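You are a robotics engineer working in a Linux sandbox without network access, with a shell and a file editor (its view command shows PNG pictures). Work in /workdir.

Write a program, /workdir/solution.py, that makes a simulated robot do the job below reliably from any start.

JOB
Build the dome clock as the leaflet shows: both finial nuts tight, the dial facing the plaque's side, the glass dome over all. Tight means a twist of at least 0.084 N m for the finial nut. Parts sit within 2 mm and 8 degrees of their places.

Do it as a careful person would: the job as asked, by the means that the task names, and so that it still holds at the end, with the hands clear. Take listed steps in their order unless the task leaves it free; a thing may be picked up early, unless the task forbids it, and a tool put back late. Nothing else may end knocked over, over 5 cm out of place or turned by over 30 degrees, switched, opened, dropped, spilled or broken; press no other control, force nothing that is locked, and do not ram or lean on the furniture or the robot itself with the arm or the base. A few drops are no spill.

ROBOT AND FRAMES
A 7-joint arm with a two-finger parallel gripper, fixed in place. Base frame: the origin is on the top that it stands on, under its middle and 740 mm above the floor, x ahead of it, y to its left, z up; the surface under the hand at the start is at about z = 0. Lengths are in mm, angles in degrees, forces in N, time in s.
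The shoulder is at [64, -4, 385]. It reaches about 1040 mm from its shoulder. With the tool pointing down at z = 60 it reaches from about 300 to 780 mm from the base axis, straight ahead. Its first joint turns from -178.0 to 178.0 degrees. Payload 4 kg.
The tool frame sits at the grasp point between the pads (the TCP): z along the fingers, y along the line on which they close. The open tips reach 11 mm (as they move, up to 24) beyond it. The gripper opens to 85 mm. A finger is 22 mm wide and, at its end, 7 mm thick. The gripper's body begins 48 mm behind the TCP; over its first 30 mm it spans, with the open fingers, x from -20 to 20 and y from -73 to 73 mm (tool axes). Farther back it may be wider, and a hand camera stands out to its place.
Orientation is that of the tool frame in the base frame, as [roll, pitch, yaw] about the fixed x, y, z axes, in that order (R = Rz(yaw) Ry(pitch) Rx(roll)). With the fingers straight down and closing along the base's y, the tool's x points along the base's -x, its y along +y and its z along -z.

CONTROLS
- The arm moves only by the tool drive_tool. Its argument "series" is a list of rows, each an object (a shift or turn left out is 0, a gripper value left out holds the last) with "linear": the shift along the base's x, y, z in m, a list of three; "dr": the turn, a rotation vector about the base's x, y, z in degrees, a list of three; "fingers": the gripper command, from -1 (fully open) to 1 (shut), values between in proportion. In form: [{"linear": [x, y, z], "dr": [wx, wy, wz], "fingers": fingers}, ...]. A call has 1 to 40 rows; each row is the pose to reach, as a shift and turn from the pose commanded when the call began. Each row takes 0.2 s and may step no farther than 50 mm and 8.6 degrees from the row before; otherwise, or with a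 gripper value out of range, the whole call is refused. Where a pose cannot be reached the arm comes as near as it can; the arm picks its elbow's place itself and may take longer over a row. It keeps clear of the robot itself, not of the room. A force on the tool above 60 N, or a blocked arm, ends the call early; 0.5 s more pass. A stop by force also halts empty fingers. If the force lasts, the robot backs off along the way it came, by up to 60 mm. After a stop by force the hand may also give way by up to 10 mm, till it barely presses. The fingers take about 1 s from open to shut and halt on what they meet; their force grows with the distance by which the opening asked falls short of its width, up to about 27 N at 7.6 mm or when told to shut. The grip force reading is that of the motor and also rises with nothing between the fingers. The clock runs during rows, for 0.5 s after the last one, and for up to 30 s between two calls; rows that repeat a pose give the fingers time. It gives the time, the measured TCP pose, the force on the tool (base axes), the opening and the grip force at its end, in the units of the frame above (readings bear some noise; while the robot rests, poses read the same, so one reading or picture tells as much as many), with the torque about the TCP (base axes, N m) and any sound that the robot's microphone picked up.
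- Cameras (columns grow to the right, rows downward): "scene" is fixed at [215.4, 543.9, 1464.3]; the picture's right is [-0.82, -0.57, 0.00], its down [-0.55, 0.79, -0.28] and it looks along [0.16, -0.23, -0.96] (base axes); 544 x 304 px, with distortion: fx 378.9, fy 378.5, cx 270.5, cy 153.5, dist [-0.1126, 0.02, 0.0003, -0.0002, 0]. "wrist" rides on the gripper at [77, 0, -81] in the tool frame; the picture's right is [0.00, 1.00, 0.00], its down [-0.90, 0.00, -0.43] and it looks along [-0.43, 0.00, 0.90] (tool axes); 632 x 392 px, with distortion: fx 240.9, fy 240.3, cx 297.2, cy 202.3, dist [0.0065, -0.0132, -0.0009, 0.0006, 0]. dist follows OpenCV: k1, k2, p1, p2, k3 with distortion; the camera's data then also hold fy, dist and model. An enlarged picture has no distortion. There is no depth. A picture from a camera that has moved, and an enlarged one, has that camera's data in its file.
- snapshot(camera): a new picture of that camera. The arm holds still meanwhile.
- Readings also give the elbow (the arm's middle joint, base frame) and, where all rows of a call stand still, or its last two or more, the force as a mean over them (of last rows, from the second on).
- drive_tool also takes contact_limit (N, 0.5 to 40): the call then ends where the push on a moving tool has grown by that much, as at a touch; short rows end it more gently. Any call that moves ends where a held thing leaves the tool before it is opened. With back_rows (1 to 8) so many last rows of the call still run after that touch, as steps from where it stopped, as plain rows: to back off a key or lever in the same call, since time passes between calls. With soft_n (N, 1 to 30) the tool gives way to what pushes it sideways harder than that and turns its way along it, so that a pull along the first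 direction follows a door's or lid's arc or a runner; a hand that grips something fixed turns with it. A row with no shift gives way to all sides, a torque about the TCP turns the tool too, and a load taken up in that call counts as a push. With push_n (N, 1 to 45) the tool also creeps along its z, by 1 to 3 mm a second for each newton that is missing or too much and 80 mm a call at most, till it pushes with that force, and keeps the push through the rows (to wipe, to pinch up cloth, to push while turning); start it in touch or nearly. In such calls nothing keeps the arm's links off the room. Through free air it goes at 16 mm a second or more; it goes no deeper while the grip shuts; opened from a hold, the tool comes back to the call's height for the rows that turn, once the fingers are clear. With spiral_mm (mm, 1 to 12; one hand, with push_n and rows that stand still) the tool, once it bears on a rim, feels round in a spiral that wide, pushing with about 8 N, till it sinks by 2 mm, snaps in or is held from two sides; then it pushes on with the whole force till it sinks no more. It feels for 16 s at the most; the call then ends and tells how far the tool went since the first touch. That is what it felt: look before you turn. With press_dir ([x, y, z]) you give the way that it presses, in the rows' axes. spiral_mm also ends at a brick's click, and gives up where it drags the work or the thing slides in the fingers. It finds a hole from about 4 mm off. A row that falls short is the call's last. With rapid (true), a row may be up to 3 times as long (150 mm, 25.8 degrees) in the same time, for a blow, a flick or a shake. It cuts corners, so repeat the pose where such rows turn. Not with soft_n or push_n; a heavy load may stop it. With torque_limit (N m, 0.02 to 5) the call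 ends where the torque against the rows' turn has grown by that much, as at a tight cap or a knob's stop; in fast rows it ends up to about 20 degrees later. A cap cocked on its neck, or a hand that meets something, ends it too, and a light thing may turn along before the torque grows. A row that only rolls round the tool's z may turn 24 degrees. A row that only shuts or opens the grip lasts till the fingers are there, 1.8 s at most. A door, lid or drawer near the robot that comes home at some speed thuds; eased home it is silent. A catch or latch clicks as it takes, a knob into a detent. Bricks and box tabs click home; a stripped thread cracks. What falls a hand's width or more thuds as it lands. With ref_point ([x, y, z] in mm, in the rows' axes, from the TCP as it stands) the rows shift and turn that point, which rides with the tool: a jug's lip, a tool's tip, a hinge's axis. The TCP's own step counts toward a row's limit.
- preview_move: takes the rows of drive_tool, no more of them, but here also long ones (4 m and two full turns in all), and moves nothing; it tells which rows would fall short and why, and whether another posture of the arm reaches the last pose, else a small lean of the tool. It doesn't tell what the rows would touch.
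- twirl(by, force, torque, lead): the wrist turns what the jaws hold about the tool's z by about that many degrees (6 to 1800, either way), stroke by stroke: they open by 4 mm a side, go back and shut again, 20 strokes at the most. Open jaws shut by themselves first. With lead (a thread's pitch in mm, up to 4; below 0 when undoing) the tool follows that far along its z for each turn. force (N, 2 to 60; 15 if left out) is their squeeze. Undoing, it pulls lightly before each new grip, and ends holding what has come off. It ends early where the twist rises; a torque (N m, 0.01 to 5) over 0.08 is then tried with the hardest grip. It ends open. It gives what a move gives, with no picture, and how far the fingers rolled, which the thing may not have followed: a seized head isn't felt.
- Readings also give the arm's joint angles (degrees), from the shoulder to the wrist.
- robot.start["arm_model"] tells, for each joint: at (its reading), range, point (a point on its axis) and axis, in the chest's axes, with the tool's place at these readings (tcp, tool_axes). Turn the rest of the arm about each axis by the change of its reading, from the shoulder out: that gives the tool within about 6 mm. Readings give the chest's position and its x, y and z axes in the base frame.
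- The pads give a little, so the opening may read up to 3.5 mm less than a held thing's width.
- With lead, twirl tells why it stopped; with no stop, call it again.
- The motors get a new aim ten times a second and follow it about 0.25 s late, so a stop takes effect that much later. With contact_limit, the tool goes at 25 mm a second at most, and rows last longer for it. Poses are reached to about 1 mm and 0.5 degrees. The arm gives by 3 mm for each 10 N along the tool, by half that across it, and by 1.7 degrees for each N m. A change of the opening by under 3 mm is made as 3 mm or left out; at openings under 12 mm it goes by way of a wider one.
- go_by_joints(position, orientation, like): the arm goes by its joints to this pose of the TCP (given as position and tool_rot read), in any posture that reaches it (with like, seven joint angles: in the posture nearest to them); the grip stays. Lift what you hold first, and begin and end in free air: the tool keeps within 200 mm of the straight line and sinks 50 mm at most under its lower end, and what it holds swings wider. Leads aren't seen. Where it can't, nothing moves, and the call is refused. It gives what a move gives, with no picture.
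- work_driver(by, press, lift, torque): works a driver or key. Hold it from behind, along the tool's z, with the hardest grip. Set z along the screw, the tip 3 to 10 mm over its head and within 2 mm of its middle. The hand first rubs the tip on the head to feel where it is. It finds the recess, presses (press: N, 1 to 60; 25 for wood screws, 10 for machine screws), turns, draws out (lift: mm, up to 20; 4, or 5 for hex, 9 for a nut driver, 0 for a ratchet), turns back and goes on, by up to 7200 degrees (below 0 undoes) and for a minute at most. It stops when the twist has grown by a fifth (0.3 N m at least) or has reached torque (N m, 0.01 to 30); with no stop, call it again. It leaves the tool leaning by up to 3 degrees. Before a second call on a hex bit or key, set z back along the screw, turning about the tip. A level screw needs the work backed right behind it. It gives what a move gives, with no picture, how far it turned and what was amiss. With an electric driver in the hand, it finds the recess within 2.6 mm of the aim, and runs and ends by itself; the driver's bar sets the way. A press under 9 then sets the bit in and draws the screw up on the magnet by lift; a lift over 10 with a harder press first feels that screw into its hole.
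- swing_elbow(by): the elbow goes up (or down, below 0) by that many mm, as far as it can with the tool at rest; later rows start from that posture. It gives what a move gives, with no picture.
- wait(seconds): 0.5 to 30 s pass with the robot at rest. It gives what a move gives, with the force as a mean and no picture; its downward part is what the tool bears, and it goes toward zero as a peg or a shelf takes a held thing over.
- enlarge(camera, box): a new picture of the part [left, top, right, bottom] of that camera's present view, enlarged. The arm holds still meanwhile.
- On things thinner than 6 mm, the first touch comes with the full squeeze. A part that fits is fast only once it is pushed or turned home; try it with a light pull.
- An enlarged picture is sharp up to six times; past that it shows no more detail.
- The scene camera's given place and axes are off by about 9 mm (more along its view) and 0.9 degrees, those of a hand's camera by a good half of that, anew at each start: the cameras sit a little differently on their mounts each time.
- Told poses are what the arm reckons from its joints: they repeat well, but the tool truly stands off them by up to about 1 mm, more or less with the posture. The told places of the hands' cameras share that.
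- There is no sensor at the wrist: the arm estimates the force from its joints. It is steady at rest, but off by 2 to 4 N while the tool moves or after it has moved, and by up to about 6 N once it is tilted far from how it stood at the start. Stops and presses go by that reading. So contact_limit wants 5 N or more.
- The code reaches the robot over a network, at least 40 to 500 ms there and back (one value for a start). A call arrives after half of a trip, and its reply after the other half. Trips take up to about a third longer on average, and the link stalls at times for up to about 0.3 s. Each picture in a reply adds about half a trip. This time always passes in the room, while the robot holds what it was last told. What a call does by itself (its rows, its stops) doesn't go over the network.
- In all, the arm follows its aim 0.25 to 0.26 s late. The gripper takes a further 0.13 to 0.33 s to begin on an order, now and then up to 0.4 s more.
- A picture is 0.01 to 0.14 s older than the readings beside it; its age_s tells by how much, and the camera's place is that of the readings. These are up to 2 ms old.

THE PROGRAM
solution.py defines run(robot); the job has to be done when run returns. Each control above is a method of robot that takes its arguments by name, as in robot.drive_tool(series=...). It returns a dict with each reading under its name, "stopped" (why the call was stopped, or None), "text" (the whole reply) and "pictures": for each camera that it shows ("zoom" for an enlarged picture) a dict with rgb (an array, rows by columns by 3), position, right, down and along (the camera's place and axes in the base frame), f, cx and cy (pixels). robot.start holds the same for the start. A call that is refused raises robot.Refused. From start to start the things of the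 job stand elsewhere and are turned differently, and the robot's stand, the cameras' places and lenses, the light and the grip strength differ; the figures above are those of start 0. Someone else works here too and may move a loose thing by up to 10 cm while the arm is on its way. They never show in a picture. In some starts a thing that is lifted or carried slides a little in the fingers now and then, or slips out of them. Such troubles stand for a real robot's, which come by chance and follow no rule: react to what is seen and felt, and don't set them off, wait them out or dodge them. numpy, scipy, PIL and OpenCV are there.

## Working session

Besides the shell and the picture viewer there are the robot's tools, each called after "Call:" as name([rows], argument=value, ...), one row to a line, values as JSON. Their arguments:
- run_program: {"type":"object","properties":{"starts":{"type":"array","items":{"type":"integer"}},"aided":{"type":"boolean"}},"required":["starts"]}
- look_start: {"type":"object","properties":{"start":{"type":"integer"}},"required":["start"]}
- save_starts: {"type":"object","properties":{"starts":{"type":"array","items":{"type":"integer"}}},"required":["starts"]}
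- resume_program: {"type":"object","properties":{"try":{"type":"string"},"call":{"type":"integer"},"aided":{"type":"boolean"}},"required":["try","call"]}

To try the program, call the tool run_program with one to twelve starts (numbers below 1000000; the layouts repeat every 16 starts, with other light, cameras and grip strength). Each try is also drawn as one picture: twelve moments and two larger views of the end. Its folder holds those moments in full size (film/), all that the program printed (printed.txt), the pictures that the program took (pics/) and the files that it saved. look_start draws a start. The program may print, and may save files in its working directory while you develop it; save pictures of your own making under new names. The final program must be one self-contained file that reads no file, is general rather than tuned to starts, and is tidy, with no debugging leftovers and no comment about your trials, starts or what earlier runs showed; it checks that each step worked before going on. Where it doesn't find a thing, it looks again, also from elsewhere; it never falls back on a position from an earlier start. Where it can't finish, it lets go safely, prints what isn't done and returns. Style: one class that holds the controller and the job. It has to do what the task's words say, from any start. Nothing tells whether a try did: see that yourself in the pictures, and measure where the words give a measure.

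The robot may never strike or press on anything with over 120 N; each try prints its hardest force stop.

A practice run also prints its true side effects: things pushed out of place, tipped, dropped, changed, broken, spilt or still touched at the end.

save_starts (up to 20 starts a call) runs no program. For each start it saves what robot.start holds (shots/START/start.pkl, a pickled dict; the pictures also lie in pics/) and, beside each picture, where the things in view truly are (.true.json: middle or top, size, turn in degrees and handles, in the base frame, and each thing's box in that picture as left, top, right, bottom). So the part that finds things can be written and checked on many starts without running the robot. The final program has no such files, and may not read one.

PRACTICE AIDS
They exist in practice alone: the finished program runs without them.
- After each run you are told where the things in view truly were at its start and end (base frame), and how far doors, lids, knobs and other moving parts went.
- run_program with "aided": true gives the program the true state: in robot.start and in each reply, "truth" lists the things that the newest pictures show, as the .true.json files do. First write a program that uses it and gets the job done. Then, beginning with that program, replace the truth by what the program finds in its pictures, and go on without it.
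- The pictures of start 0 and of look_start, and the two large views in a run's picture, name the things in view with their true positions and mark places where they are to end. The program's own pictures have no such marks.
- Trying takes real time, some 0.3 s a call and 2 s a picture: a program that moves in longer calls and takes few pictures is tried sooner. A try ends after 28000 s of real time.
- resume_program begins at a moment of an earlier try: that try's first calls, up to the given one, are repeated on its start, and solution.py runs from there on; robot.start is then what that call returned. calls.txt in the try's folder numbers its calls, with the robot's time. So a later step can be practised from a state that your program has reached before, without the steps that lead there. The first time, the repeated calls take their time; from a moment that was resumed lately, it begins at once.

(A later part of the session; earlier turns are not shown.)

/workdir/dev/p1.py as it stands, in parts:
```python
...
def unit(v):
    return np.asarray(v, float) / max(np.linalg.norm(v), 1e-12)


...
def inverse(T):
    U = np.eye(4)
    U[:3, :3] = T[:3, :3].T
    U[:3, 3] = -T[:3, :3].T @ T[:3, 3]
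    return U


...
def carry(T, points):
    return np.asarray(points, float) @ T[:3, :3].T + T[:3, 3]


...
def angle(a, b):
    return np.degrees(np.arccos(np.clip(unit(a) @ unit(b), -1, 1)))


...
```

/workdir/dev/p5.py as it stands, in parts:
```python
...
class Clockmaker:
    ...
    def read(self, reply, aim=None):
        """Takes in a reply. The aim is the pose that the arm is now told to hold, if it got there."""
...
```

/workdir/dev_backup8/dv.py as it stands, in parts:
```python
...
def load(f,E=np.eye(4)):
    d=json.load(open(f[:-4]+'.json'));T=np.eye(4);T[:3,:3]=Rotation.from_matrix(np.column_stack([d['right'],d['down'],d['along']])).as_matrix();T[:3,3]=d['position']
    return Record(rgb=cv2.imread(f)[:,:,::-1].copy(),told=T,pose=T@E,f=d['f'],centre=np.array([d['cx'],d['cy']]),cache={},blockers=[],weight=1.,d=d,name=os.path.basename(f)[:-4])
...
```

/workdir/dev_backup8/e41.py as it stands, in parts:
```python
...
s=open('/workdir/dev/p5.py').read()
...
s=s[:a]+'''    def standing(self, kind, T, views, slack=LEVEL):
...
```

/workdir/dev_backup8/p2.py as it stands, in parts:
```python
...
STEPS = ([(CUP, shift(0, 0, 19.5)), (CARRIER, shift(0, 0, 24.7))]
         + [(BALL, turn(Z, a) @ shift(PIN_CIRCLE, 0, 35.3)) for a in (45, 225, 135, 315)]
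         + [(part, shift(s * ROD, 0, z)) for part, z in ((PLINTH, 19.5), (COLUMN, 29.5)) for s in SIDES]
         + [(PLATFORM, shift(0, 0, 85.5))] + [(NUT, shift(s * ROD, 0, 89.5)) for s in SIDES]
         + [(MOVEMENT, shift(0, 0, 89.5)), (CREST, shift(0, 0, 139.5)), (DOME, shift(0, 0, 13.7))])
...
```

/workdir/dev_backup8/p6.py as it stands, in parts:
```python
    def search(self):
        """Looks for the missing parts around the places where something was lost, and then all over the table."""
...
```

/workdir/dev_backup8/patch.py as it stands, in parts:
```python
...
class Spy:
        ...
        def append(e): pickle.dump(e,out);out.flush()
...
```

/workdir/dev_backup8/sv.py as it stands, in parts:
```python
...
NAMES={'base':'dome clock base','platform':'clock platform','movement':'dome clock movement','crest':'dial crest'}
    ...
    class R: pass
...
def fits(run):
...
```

View /workdir/pics/leaf.png

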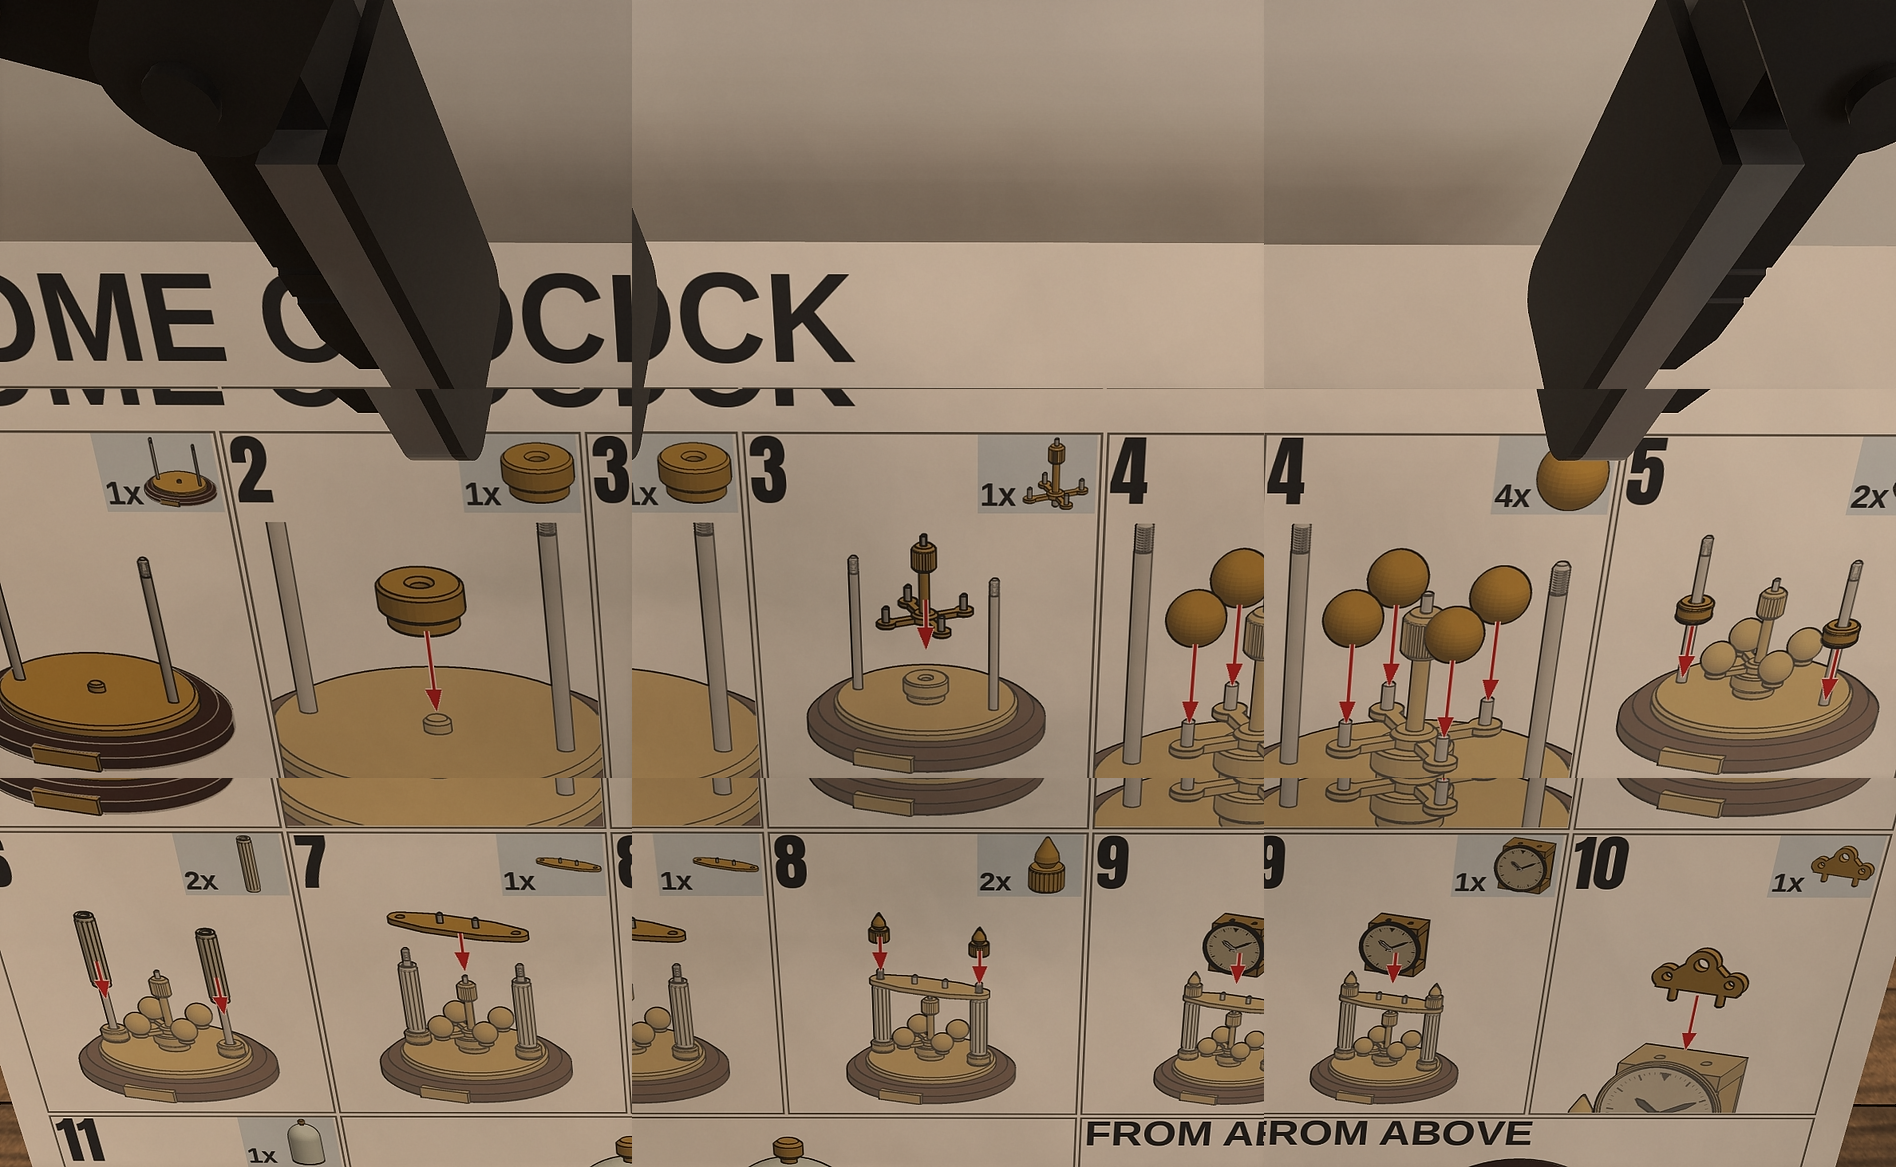

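```bash
cd /workdir && cat > dev/t80.py <<'EOF'
import glob,os,cv2,numpy as np,sys
runs=sys.argv[2:];k=int(sys.argv[1])
ims=[]
for r in runs:
    fs=sorted(glob.glob(f'/workdir/runs/{r}/pics/*_zoom.png'),key=lambda f:int(os.path.basename(f).split('_')[0]))
    for f in fs[-k:]:
        im=cv2.resize(cv2.imread(f),(400,248),interpolation=cv2.INTER_AREA);cv2.putText(im,r[-3:]+':'+os.path.basename(f).split('_')[0],(4,14),0,.5,(255,255,255),1);ims.append(im)
while len(ims)%4: ims.append(ims[0]*0)
cv2.imwrite('/workdir/pics/t.png',np.vstack([np.hstack(ims[i:i+4]) for i in range(0,len(ims),4)]))
EOF
python3 dev/t80.py 20 034_start194
```

```text
(no output)
```

View /workdir/pics/t.png

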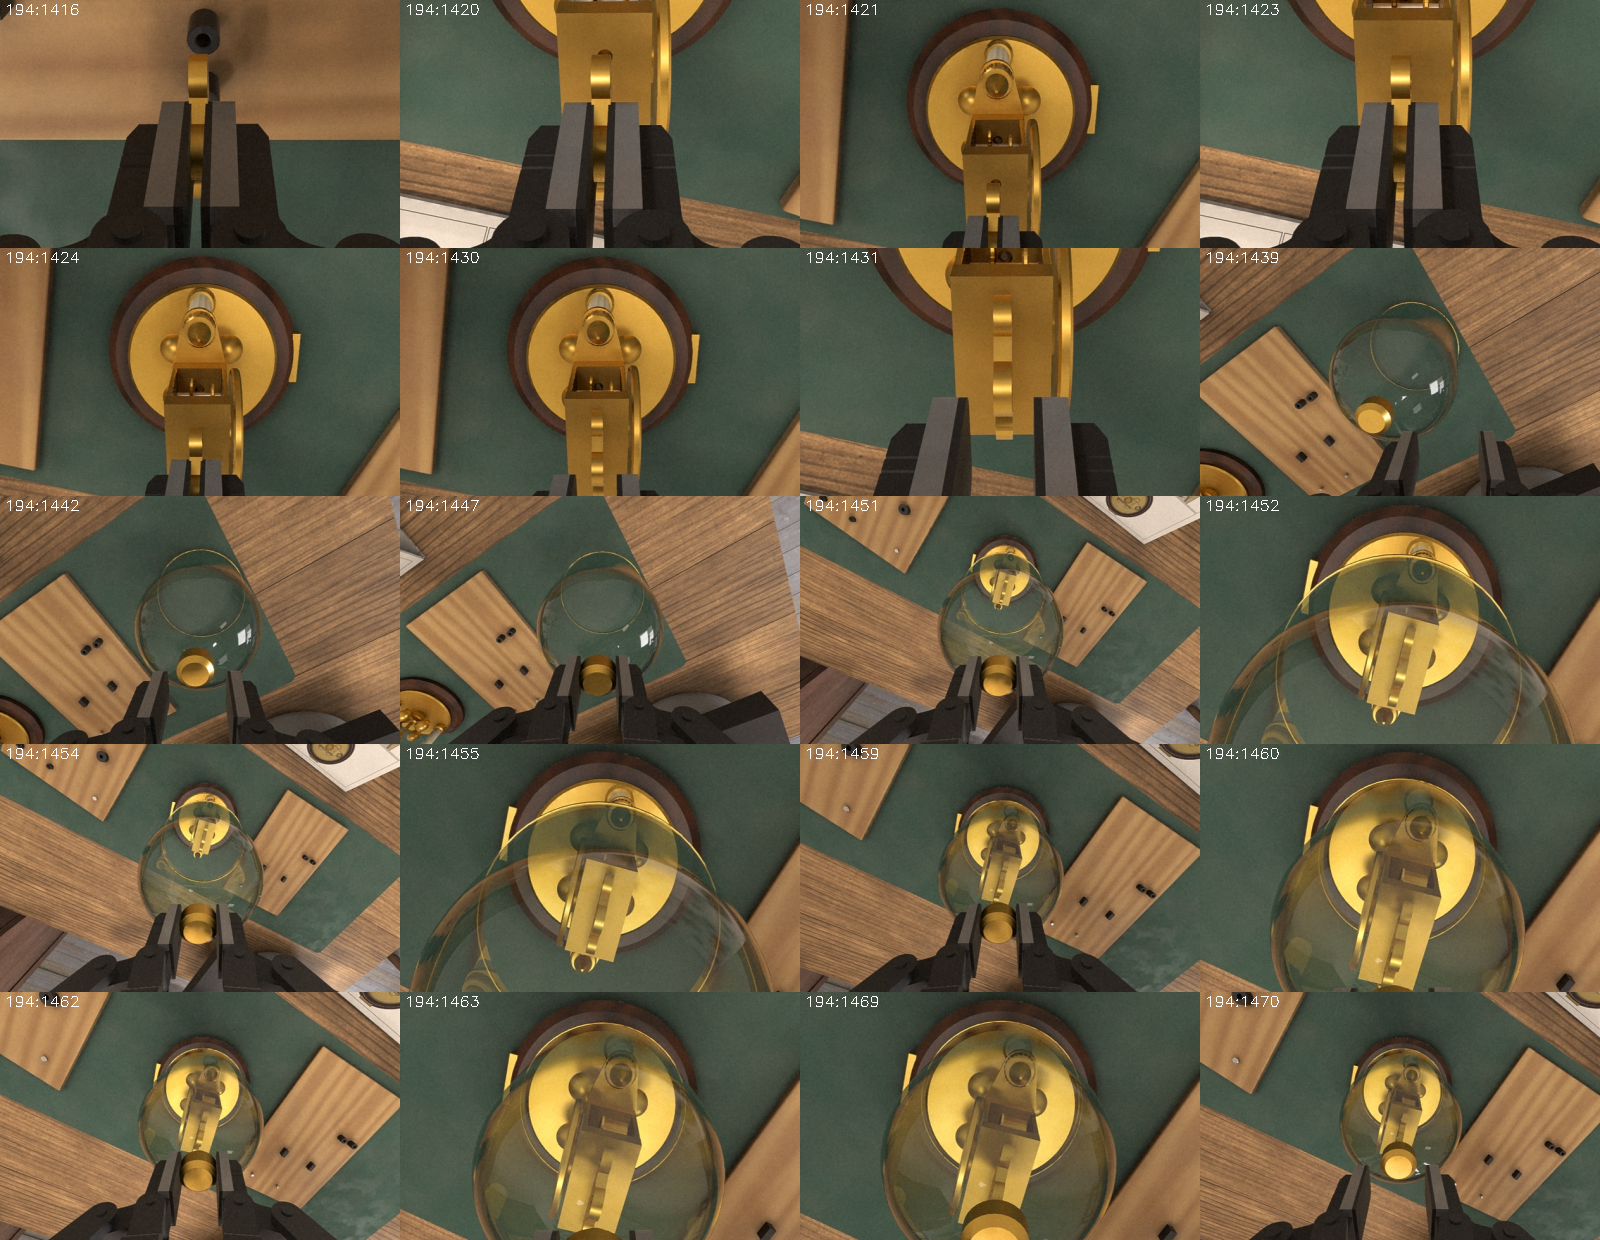

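```bash
cd /workdir && python3 dev/t80.py 2 $(cd runs; ls -d 034_*) && cp pics/t.png pics/t2.png; for r in runs/034_*; do echo "$r twirls $(grep -c twirl $r/calls.txt) $(cmp $r/solution.py solution.py && echo same)"; done
```

```text
runs/034_start178 twirls 32 same
runs/034_start184 twirls 32 same
runs/034_start185 twirls 32 same
runs/034_start186 twirls 32 same
runs/034_start187 twirls 32 same
runs/034_start188 twirls 32 same
runs/034_start189 twirls 32 same
runs/034_start190 twirls 32 same
runs/034_start191 twirls 33 same
runs/034_start192 twirls 32 same
runs/034_start193 twirls 32 same
runs/034_start194 twirls 32 same
```

View /workdir/pics/t2.png

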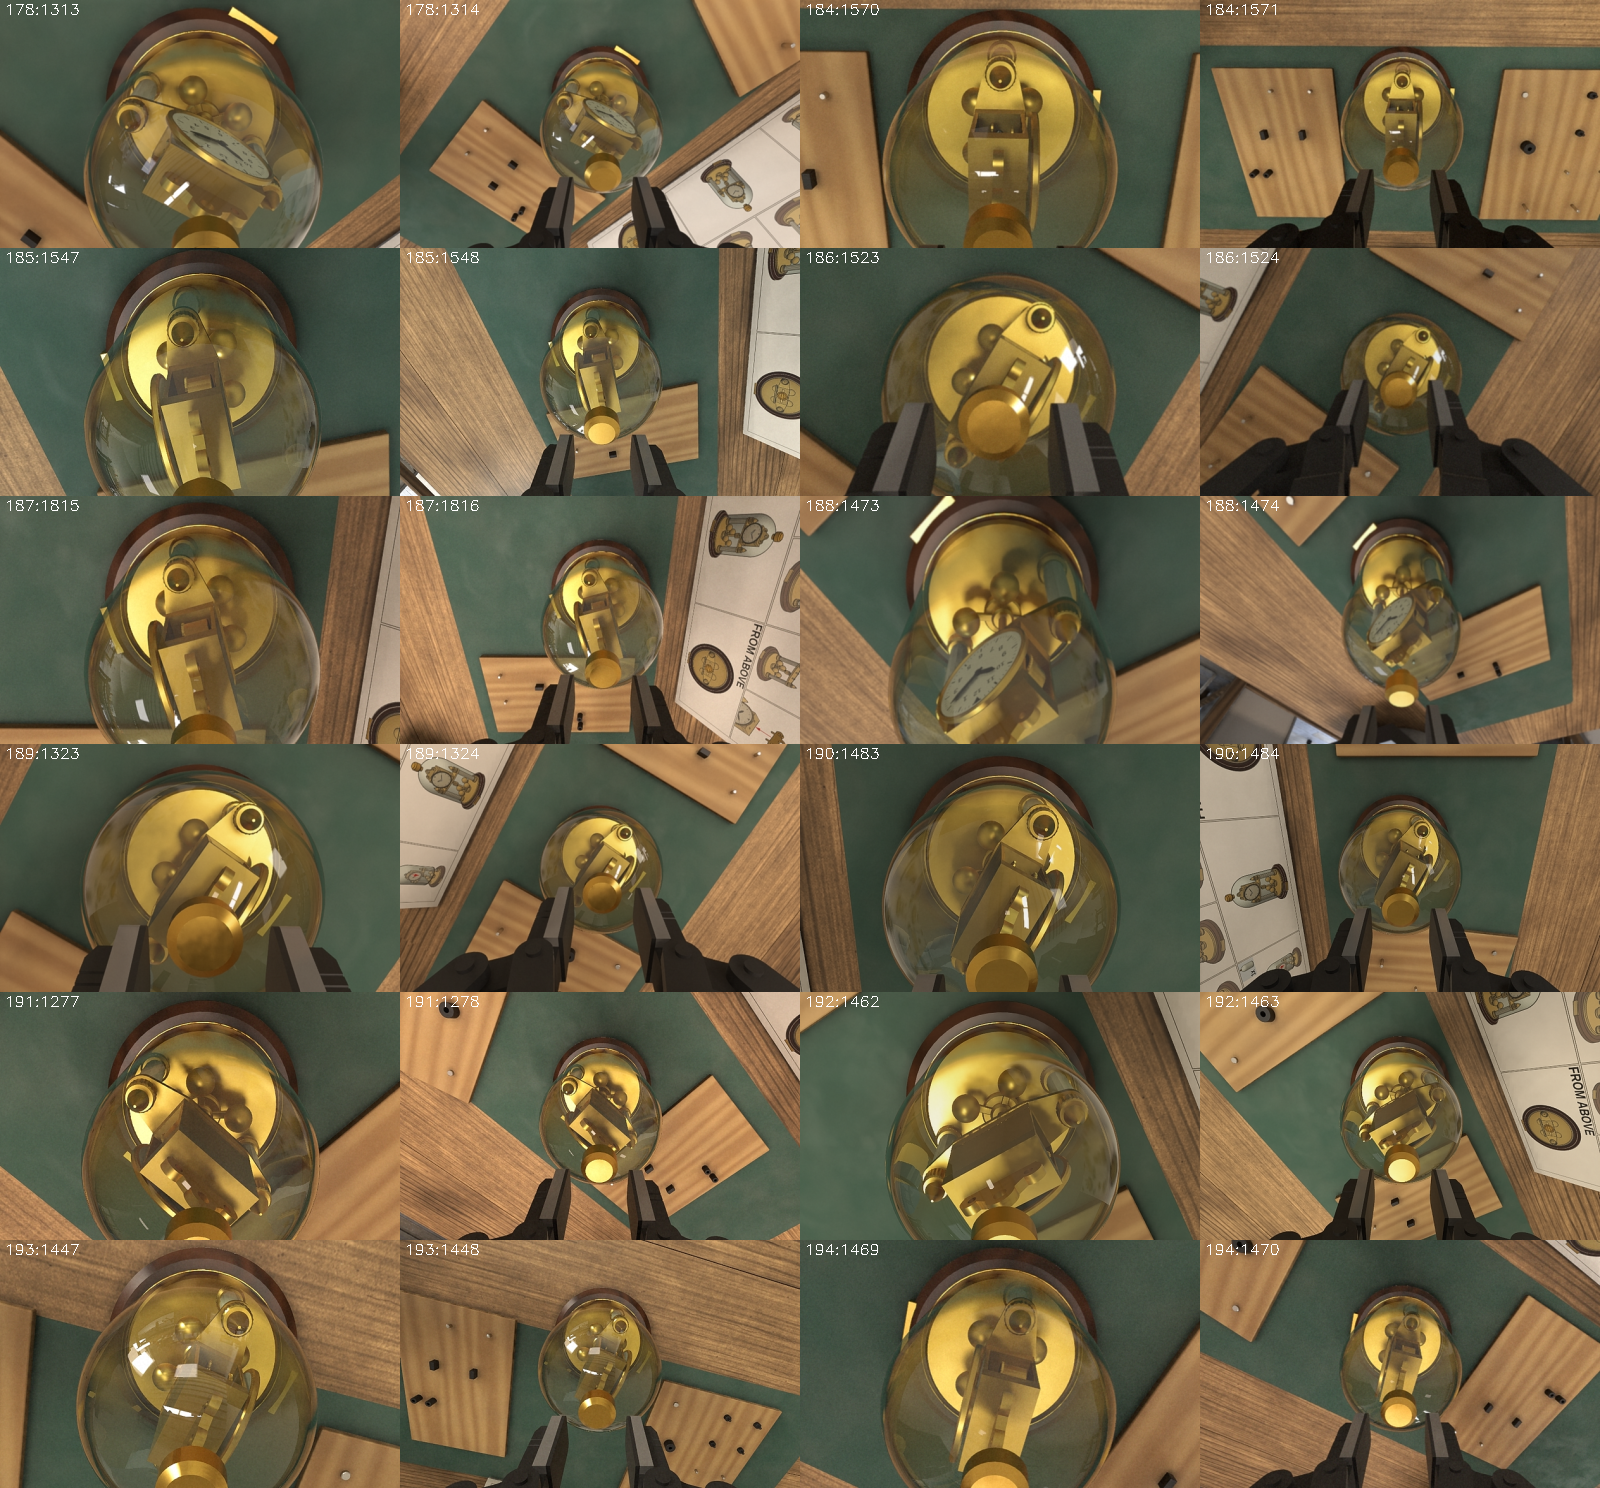

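```bash
cd /workdir && cat > dev/t81.py <<'EOF'
import glob,os,json,numpy as np,sys
for r in sys.argv[1:]:
    fs=sorted(glob.glob(f'/workdir/runs/{r}/pics/*_zoom.json'),key=lambda f:int(os.path.basename(f).split('_')[0]))
    P=[(int(os.path.basename(f).split('_')[0]),np.array(json.load(open(f))['position'])) for f in fs]
    i=0;out=[]
    while i<len(P):
        j=i
        while j+1<len(P) and np.linalg.norm((P[j+1][1]-P[i][1])[:2])<8 and abs(P[j+1][1][2]-P[i][1][2])<12: j+=1
        if j-i>=7: out.append(f'{P[i][0]}-{P[j][0]}({j-i+1}) z{P[i][1][2]:.0f}')
        i=j+1
    print(r,out)
EOF
python3 dev/t81.py $(cd runs; ls -d 033_* 034_*)
```

```text
033_start171 ['1596-1608(8) z251', '1778-1847(18) z216', '1904-1955(10) z216', '2050-2070(10) z243', '2091-2135(24) z268']
033_start172 []
033_start174 []
033_start175 ['977-1029(10) z216']
033_start176 []
033_start177 ['908-928(12) z216']
033_start178 []
033_start179 ['1309-1328(10) z243']
033_start180 ['334-347(8) z161', '1100-1120(12) z249', '1338-1383(24) z216', '1425-1495(18) z215', '1649-1684(18) z266']
033_start181 ['1018-1030(8) z215', '1335-1386(10) z214']
033_start182 []
033_start183 []
034_start178 []
034_start184 ['1108-1152(24) z248', '1296-1347(10) z215', '1412-1471(14) z215']
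034_start185 ['1454-1481(14) z242']
034_start186 ['1113-1157(24) z216', '1201-1284(26) z217', '1405-1441(20) z243', '1468-1487(10) z267']
034_start187 ['1269-1313(24) z249']
034_start188 ['1312-1371(14) z217']
034_start189 []
034_start190 ['1026-1061(18) z210', '1329-1362(18) z257']
034_start191 []
034_start192 ['1366-1393(14) z242']
034_start193 ['819-831(8) z250']
034_start194 ['1169-1220(10) z214']
```

```bash
cd /workdir && cat > dev/t82.py <<'EOF'
import glob,os,cv2,numpy as np,sys
ims=[]
for a in sys.argv[1:]:
    r,lo,hi,step=a.split(':')
    fs=sorted(glob.glob(f'/workdir/runs/{r}/pics/*_zoom.png'),key=lambda f:int(os.path.basename(f).split('_')[0]))
    fs=[f for f in fs if int(lo)<=int(os.path.basename(f).split('_')[0])<=int(hi)][::int(step)]
    for f in fs:
        im=cv2.resize(cv2.imread(f),(480,298),interpolation=cv2.INTER_AREA);cv2.putText(im,r[-3:]+':'+os.path.basename(f).split('_')[0],(4,14),0,.5,(255,255,255),1);ims.append(im)
while len(ims)%4: ims.append(ims[0]*0)
cv2.imwrite('/workdir/pics/t.png',np.vstack([np.hstack(ims[i:i+4]) for i in range(0,len(ims),4)]))
EOF
python3 dev/t82.py 034_start184:1108:1152:6 034_start187:1269:1313:6 034_start186:1113:1157:6 034_start190:1329:1362:6
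```

```text
(no output)
```

View /workdir/pics/t.png

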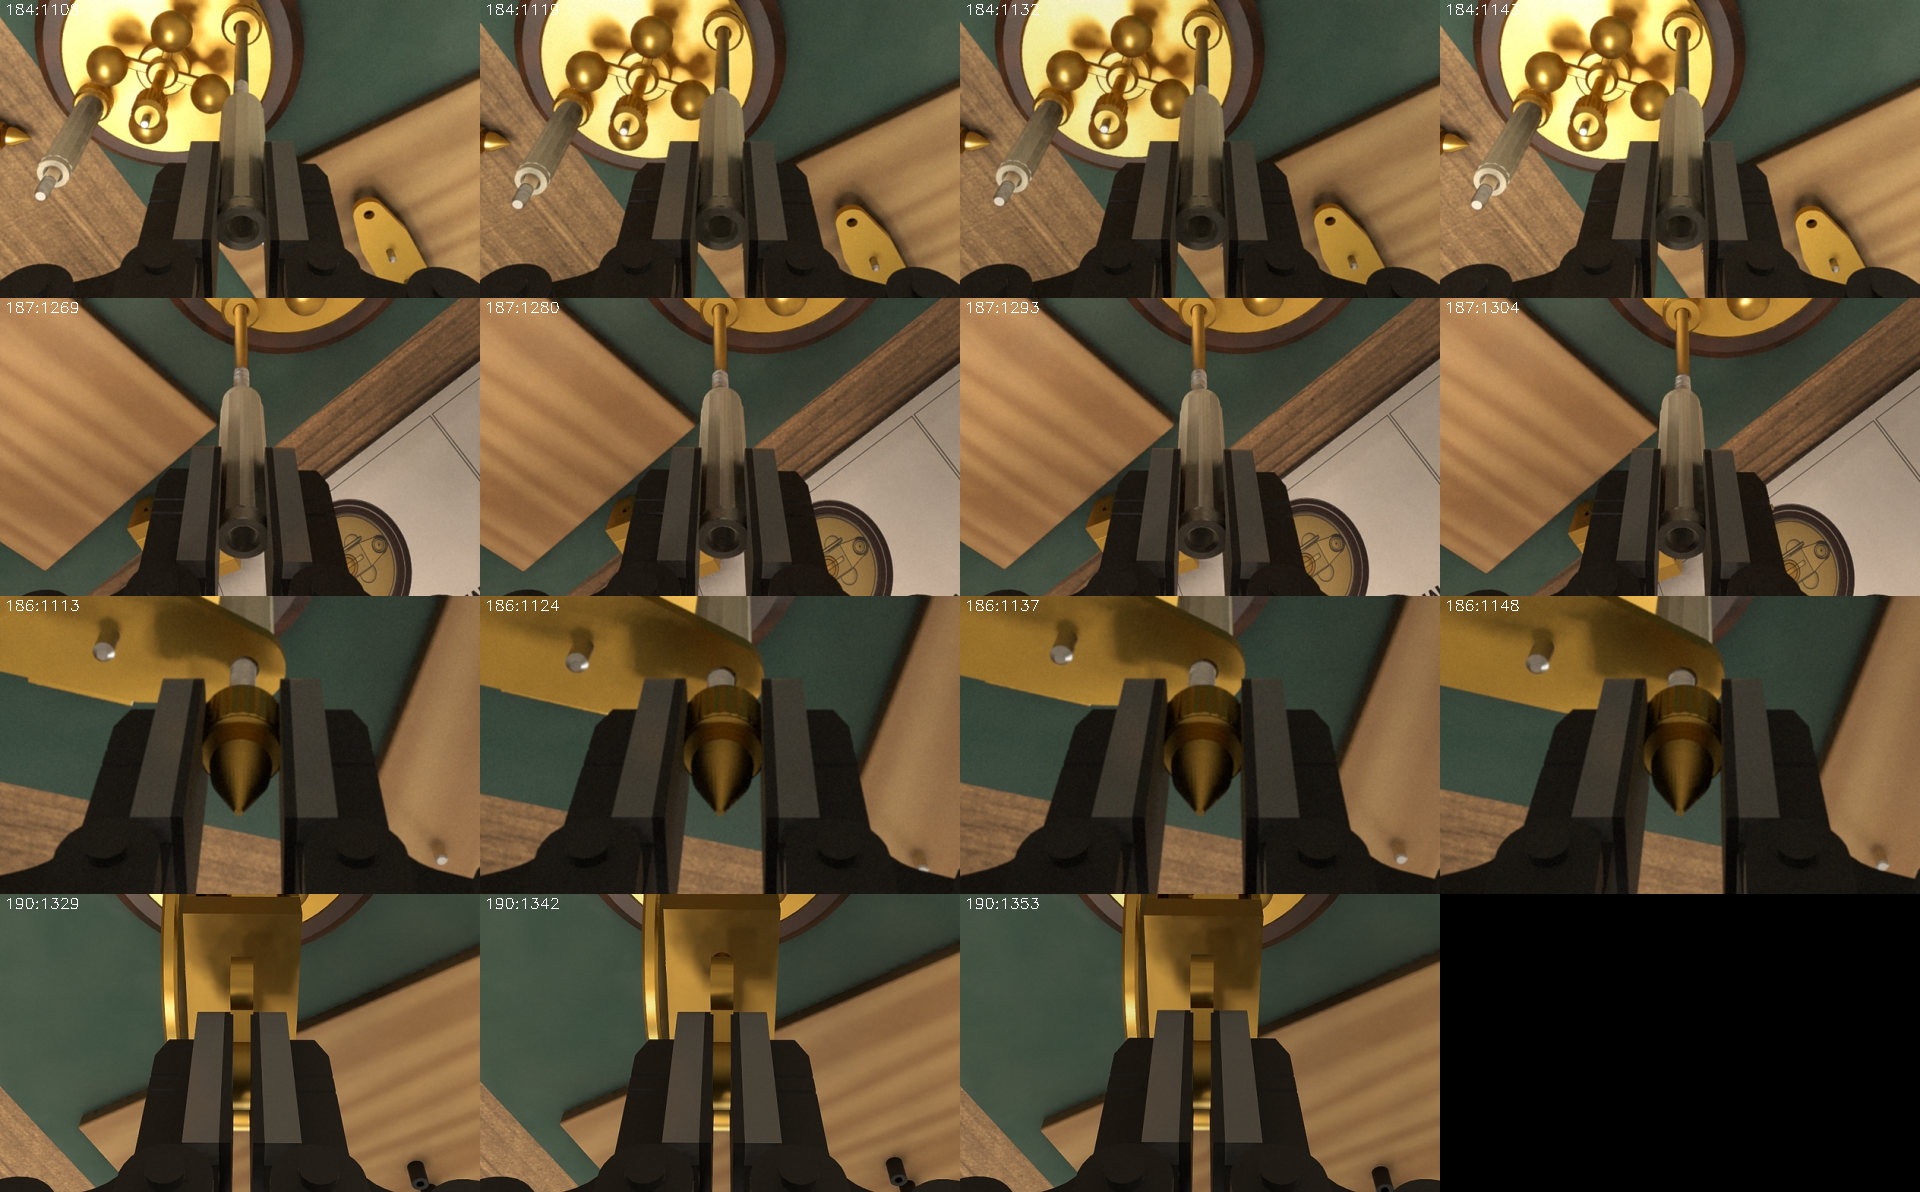

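```bash
cd /workdir && cat > dev/t83.py <<'EOF'
import glob,re,collections
C=collections.defaultdict(collections.Counter)
for f in sorted(glob.glob('/workdir/runs/0(2[6-9]|3)*/log.txt'.replace('(2[6-9]|3)','[23]'))):
    if f.split('/')[-2][:3]<'026': continue
    L=open(f).read().split('\n');i=0;kind=None
    for l in L:
        m=re.search(r'== (\w+) ?(.*?) ?cpu',l)
        if m:
            if kind: C[kind][f'{n}'+('F' if fail else '')]+=1;
            if kind and n>2: print(f.split('/')[-2],at,kind,n,fail)
            kind=None
            if m[1]=='insert': kind=m[2];n=0;fail=False;at=l.split()[0]
        elif kind and 'contact_limit' in l and re.search(r"'contact_limit': (6|10)\}",l): n+=1
        elif kind and 'does not go on' in l: fail=True
for k,v in C.items(): print(k,sorted(v.items()))
EOF
python3 dev/t83.py
```

```text
026_start105 [1289] movement 4 True
026_start98 [894] column plinth 3 False
027_start112 [1446] finial nut 4 False
027_start115 [1250] column plinth 4 True
027_start115 [1666] movement 4 True
027_start119 [1107] finial nut 4 False
027_start120 [1154] finial nut 4 False
027_start122 [1214] glass dome 3 False
027_start127 [1277] movement 3 False
030_start145 [1412] finial nut 4 False
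030_start156 [1877] finial nut 6 True
030_start158 [987] pendulum ball 3 False
030_start158 [1427] finial nut 4 False
030_start158 [1551] finial nut 4 False
031_start162 [1248] crest 6 True
031_start163 [1147] crest 6 True
031_start164 [1159] fluted column 4 False
031_start164 [1508] crest 4 False
031_start165 [1456] finial nut 3 False
031_start165 [1638] movement 3 False
031_start165 [1684] crest 4 False
guard cup [('0', 2), ('1', 35)]
pendulum carrier [('0', 4), ('1', 36)]
pendulum ball [('0', 7), ('1', 138), ('3', 1)]
column plinth [('0', 2), ('1', 63), ('2', 4), ('3', 1), ('4F', 1)]
fluted column [('0', 2), ('1', 65), ('2', 1), ('4', 1)]
platform [('1', 31), ('2', 1)]
finial nut [('0', 6), ('1', 49), ('2', 6), ('3', 1), ('4', 6), ('6F', 1)]
movement [('0', 1), ('1', 25), ('3', 2), ('4F', 2)]
crest [('0', 1), ('1', 21), ('2', 1), ('4', 2), ('6F', 2)]
glass dome [('2', 23), ('3', 1)]
```

```bash
cd /workdir && cat > dev/t84.py <<'EOF'
exec(open('/workdir/dev/sv.py').read())
import collections
D=collections.defaultdict(list)
for f in sorted(glob.glob('/workdir/runs/0[23]*/fits.pkl')):
    run=f.split('/')[-2]
    if run[:3]<'026': continue
    try: L=fits(run)
    except Exception as e: print(run,e);continue
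    last={}
    for e in L:
        if e['who']!='settle' or not e['truth']: continue
        k=KN[e['kind']];s=e['state'];base=[t for t in s['things'] if t[0]=='base'][0][1]
        tb=[t for t in e['truth'] if t['name']=='dome clock base']
        m=carry(e['pose'],k.shape.middle)
        seats=[base@T for kk,T in STEPS if kk is k];seat=min(seats,key=lambda T:np.linalg.norm((T-e['pose'])[:2,3]))
        off=e['pose'][:3,3]-seat[:3,3]
        if np.linalg.norm(off[:2])>3 or not k.entry+2<off[2]<k.entry+6 or not tb: continue
        tr=[t for t in e['truth'] if t['name']==NAMES.get(k.name,k.name) and np.linalg.norm(t['centre']-m)<8]
        if not tr: continue
        est=m-carry(base,[0,0,50]);true=np.array(tr[0]['centre'],float)-tb[0]['centre']
        x=unit(s['tool'][:3,0]*[1,1,0]);y=np.cross(x,Z)
        d=true-est
        last.setdefault((k.name,round(e['n']/25)),(d@x,d@y,d[2],angle(e['pose'][:3,2],Z),tr[0]['tilt'],np.degrees(np.arcsin(s['tool'][2,0])),run,e['n']))
    for (k,_),v in last.items(): D[k].append(v)
pickle.dump(dict(D),open('/tmp/D.pkl','wb'))
for k,v in D.items():
    a=np.array([x[:6] for x in v],float);print(f'{k:18}',len(a),'mean',a.mean(0).round(2),'sd',a.std(0).round(2))
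EOF
python3 dev/t84.py
```

```text
guard cup          35 mean [0.33 0.16 0.44 0.19 0.4  1.24] sd [0.53 0.81 0.35 0.11 0.49 3.52]
pendulum carrier   36 mean [0.17 0.02 0.17 0.32 0.42 0.28] sd [0.81 0.69 0.64 0.15 0.49 4.6 ]
pendulum ball      140 mean [ 0.41 -0.15  0.81  0.25  0.62 -1.2 ] sd [0.75 0.55 0.34 0.13 0.66 3.73]
column plinth      73 mean [-0.13 -0.01  0.34  0.26  0.74  0.75] sd [0.53 0.92 0.43 0.15 0.5  5.31]
fluted column      69 mean [0.26 0.11 1.18 0.33 0.71 0.45] sd [1.04 0.7  1.01 0.24 0.66 3.71]
platform           33 mean [ 0.21  0.02  0.74  0.26  0.12 -2.29] sd [0.56 0.86 0.49 0.17 0.33 6.93]
finial nut         40 mean [-0.11 -0.04  0.42  0.55  0.78  0.56] sd [0.77 0.75 0.39 0.36 0.61 0.5 ]
movement           32 mean [-0.26 -0.09  0.25  0.57  0.59 -1.22] sd [1.02 0.5  0.54 0.32 0.49 4.84]
crest              32 mean [ 0.13  0.01  0.63  0.55  1.   -1.08] sd [1.08 0.94 0.86 0.19 0.66 5.54]
glass dome         24 mean [ 0.02 -0.3  -0.12  0.21  0.    0.85] sd [0.93 0.83 0.59 0.11 0.   9.14]
```

```bash
cd /workdir && cat > dev/t85.py <<'EOF'
exec(open('/workdir/dev/sv.py').read())
for run,n0 in (('031_start162',1248),('031_start163',1147),('030_start156',1877),('031_start164',1159),('031_start164',1508),('030_start158',1427)):
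    print(run)
    for e in fits(run):
        if e['who']!='settle' or not n0<=e['n']<n0+60: continue
        k=KN[e['kind']];s=e['state'];base=[t for t in s['things'] if t[0]=='base'][0][1]
        tb=[t for t in e['truth'] if t['name']=='dome clock base']
        m=carry(e['pose'],k.shape.middle)
        tr=[t for t in e['truth'] if t['name']==NAMES.get(k.name,k.name) and np.linalg.norm(t['centre']-m)<8]
        x=unit(s['tool'][:3,0]*[1,1,0]);y=np.cross(x,Z)
        if not(tr and tb): continue
        d=np.array(tr[0]['centre'],float)-tb[0]['centre']-(m-carry(base,[0,0,50]))
        H=inverse(s['tool'])@e['pose']
        print('  ',e['n'],k.name,'true-est',np.round([d@x,d@y,d[2]],1),'tilt',np.round(np.degrees([e['pose'][:3,2]@x,e['pose'][:3,2]@y]),1),tr[0]['tilt'],'hold',H[:3,3].round(1),f"share {e['share']:.2f}")
EOF
python3 dev/t85.py | awk 'NR%2==1 || /start/' | head -70
```

```text
031_start162
   1252 crest true-est [ 0.7 -1.2  1.3] tilt [ 0.8 -0.3] 1 hold [ 0.1  0.1 31.8] share 0.62
   1260 crest true-est [ 1.4 -0.1  1.3] tilt [ 0.7 -0.4] 1 hold [-0.6  0.1 32. ] share 0.48
   1268 crest true-est [ 2.5 -0.6  2.1] tilt [ 0.7 -0.3] 2 hold [-1.2  0.1 32.6] share 0.60
   1276 crest true-est [ 2.5 -0.4  3.1] tilt [ 0.7 -0.3] 2 hold [-1.8  0.1 33.2] share 0.53
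   1284 crest true-est [ 2.5 -0.9  2.5] tilt [-0.  -0.4] 2 hold [-2.3  0.2 33.3] share 0.54
   1292 crest true-est [ 3.  -0.8  2.9] tilt [-0.  -0.5] 2 hold [-2.4  0.1 33.4] share 0.54
031_start163
   1151 crest true-est [-1.5 -0.5  0.7] tilt [-0.4  0.5] 1 hold [ 0.5  0.2 30.7] share 0.54
   1159 crest true-est [-1.4  0.7  0.8] tilt [-0.1  0.6] 1 hold [ 1.1  0.2 30.2] share 0.55
   1167 crest true-est [-2.2 -0.4  1.3] tilt [0.5 0.7] 1 hold [ 1.5  0.1 30.4] share 0.50
   1175 crest true-est [-2.2  0.1  0. ] tilt [-0.   0.7] 2 hold [ 1.7  0.1 30. ] share 0.50
   1183 crest true-est [-2.9  1.   0.2] tilt [-0.3  1. ] 2 hold [ 2.1  0.1 30.1] share 0.50
   1191 crest true-est [-2.8  0.5  0.3] tilt [-0.2  0.6] 2 hold [ 2.6  0.1 29.8] share 0.45
030_start156
031_start164
   1159 fluted column true-est [-0.1 -1.1  1.1] tilt [0.6 0.1] 0 hold [-0.4  0.4 59.4] share 0.31
   1165 fluted column true-est [ 1.9 -0.2  1.2] tilt [-0.6 -0.1] 1 hold [-0.6  0.4 60.2] share 0.45
   1173 fluted column true-est [ 1.6 -0.3  1.8] tilt [-0.2  0.3] 0 hold [-1.3  0.4 60.4] share 0.48
   1181 fluted column true-est [2.9 0.  1.5] tilt [-0.1  0.3] 0 hold [-1.6  0.4 60.7] share 0.47
   1189 fluted column true-est [3.1 0.4 2.1] tilt [-0.5  0.1] 0 hold [-2.1  0.3 61.3] share 0.46
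   1215 fluted column true-est [ 0.4 -0.5  0.2] tilt [-0.4  0.1] 1 hold [-1.   0.3 59.5] share 0.49
031_start164
   1512 crest true-est [ 1.2 -1.7  1.3] tilt [ 0.2 -0.7] 1 hold [-0.7  0.5 30.8] share 0.64
   1520 crest true-est [ 0.8 -1.8  1.2] tilt [-0.1 -0.6] 1 hold [-0.7  0.6 30.8] share 0.61
   1528 crest true-est [ 1.6 -1.2  1.2] tilt [ 0.  -0.5] 1 hold [-0.8  0.6 30.9] share 0.64
   1536 crest true-est [ 0.9 -2.   1.6] tilt [ 0.4 -0.8] 1 hold [-0.9  0.6 31.1] share 0.68
   1561 glass dome true-est [-1.7 -0.1 -0.2] tilt [0.3 0.1] 0 hold [ 15.5  -0.2 185.9] share 0.66
030_start158
```

```bash
cd /workdir && cat dev/p3.py | sed -n 60,139p; cat > dev/t86.py <<'EOF'
exec(open('/workdir/dev/sv.py').read())
for f in sorted(glob.glob('/workdir/runs/0[23]*/fits.pkl')):
    run=f.split('/')[-2]
    if run[:3]<'023': continue
    try: L=fits(run)
    except Exception as e: continue
    by={}
    for e in L:
        if e['who']=='settle' and e['truth']: by.setdefault(e['n'],[]).append(e)
    prev=None
    for n,es in by.items():
        e=es[0];k=KN[e['kind']];s=e['state'];tool=s['tool']
        best=es[0] if len(es)==1 else max(es[1:],key=lambda e:e['share'])
        m0=carry(e['prior'],k.shape.middle);m=carry(best['pose'],k.shape.middle)
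        tr=sorted([t for t in e['truth'] if t['name']==NAMES.get(k.name,k.name) and np.linalg.norm(t['centre']-m0)<20],key=lambda t:np.linalg.norm(t['centre']-m0))
        if not tr or len(es)==1: continue
        x=unit(tool[:3,0]*[1,1,0]);R=np.array([x,np.cross(x,Z),Z])
        print(run[:3],run[9:],n,f'{k.name[-8:]:8}','true-prior',(R@(tr[0]['centre']-m0)).round(1),'est-prior',(R@(m-m0)).round(1),'tilt true',tr[0]['tilt'],'prior',round(angle(e['prior'][:3,2],Z)),'est',round(angle(best['pose'][:3,2],Z)),'lean',round(np.degrees(np.arcsin(tool[2,0]))),f"sh {e['share']:.2f}>{best['share']:.2f}")
EOF
python3 dev/t86.py > /tmp/slides.txt; wc -l /tmp/slides.txt; awk '{print $4}' /tmp/slides.txt | sort | uniq -c
```

```text
    return points[keep], along / np.linalg.norm(along, axis=1, keepdims=True), stride * spacing


def edge_geometry(view, T, points, along):
    """Pixels, depths and the unit normals in the picture of edge points."""
    pixels, depth = project(view, carry(T, points))
    tangent = project(view, carry(T, points + 0.05 * along))[0] - pixels
    tangent /= np.linalg.norm(tangent, axis=1, keepdims=True) + 1e-12
    return pixels, depth, tangent[:, ::-1] * [1, -1]


def find_edges(view, pixels, normal, reach):
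    """For each pixel the offset along its normal, within about reach pixels, to the likeliest edge, and its strength."""
    step = max(0.7, reach / 5)
    image = channels(view, 0.8 * step)
    offsets = np.arange(-11, 12) * step
    line = pixels[:, None] + normal[:, None] * offsets[:, None]
    tangent = (normal[:, ::-1] * [1, -1] * 1.6 * step)[:, None]
    profile = sum(sample(image, line + k * tangent) for k in (-1, 0, 1)) / 3
    slope = np.linalg.norm(profile[:, 2:] - profile[:, :-2], axis=2) / (profile[:, 1:-1, 0] + 25)
    centre, before, after = slope[:, 1:-1], slope[:, :-2], slope[:, 2:]
    offsets = offsets[2:-2]
    strength = centre ** 2 / (centre ** 2 + 0.07 ** 2) * ((centre >= before) & (centre > after))
    best = np.argmax(strength * np.sqrt(np.sqrt(centre)) * np.exp(-0.5 * (offsets / reach) ** 2), axis=1)
    rows = np.arange(len(best))
    a, b, c = before[rows, best], centre[rows, best], after[rows, best]
    fraction = np.clip(0.5 * (c - a) / np.maximum(2 * b - a - c, 1e-6), -0.5, 0.5)
    return offsets[best] + fraction * step, strength[rows, best]


def fit(shape, T, views, others=(), reaches=(1.2, 0.7, 0.35, 0.2), slack=(20, 20, 20, 60, 60, 60),
        prior=None, count=200, axes=np.eye(3)):
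    """Moves a model until its edges lie on the edges in the views, each of which may be a little out of place.

    slack is how far the pose may plausibly differ from the prior, along and about the three given axes.
    Returns the pose, the share of the model's edges that the views confirm, and the length confirmed.
    """
    prior = T if prior is None else prior
    both = np.kron(np.eye(2), axes)
    stiffness = both / np.square(np.asarray(slack, float)) @ both.T
    firmness = np.eye(3) / (0.25 if len(views) > 1 else 0.001) ** 2
    offsets = np.zeros((len(views), 3))
    for reach in reaches:
        edges = []
        for view, offset in zip(views, offsets):
            points, along, spacing = outline(shape, T, view, others, count)
            if len(points) >= 6:
                pixels, depth, normal = edge_geometry(view, shift(offset) @ T, points, along)
                grain = depth.mean() / view.f
                away, strength = find_edges(view, pixels, normal, max(reach / grain, 1.0))
                edges.append(Record(view=view, offset=offset, points=points, targets=pixels + normal * away[:, None],
                                    normal=normal, strength=strength, grain=grain, spacing=spacing))
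        if not edges:
            return T, 0.0, 0.0
        for narrowing in (1.0, 0.7, 0.5, 0.4):
            middle = carry(T, shape.middle)
            hessian = stiffness.copy()
            gradient = stiffness @ np.r_[carry(prior, shape.middle) - middle, twist(T, prior)]
            for e in edges:
                world = carry(T, e.points)
                pixels, depth = project(e.view, world + e.offset)
                miss = np.sum((e.targets - pixels) * e.normal, axis=1) * depth / e.view.f
                slant = np.sum(e.normal * (pixels - e.view.centre), axis=1) / e.view.f
                push = np.column_stack([e.normal, -slant]) @ e.view.pose[:3, :3].T
                jacobian = np.hstack([push, np.radians(np.cross(world - middle, push))])
                width = max(reach * narrowing, 0.5 * e.grain)
                weight = e.strength / (1 + (miss / width) ** 2) ** 2 * 40 / count / (0.08 + 0.3 * e.grain) ** 2
                e.hessian = jacobian.T @ (jacobian * weight[:, None])
                e.gradient = jacobian.T @ ((miss + push @ e.offset) * weight)
                e.give = np.linalg.inv(e.hessian[:3, :3] + firmness)
                e.hits = np.sum(e.strength * np.exp(-0.5 * (miss / (0.07 + 0.5 * e.grain)) ** 2))
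                hessian += e.hessian - e.hessian[:, :3] @ e.give @ e.hessian[:3]
                gradient += e.gradient - e.hessian[:, :3] @ e.give @ e.gradient[:3]
            step = np.linalg.solve(hessian, gradient)
            T = shift(middle + step[:3]) @ turn(step[3:]) @ shift(-middle) @ T
            for e in edges:
                e.offset[:] = e.give @ (e.gradient - e.hessian @ step)[:3]
    share = sum(e.hits for e in edges) / sum(len(e.points) for e in edges)
    return T, share, sum(e.hits * e.spacing for e in edges) / len(views)

0 /tmp/slides.txt
```

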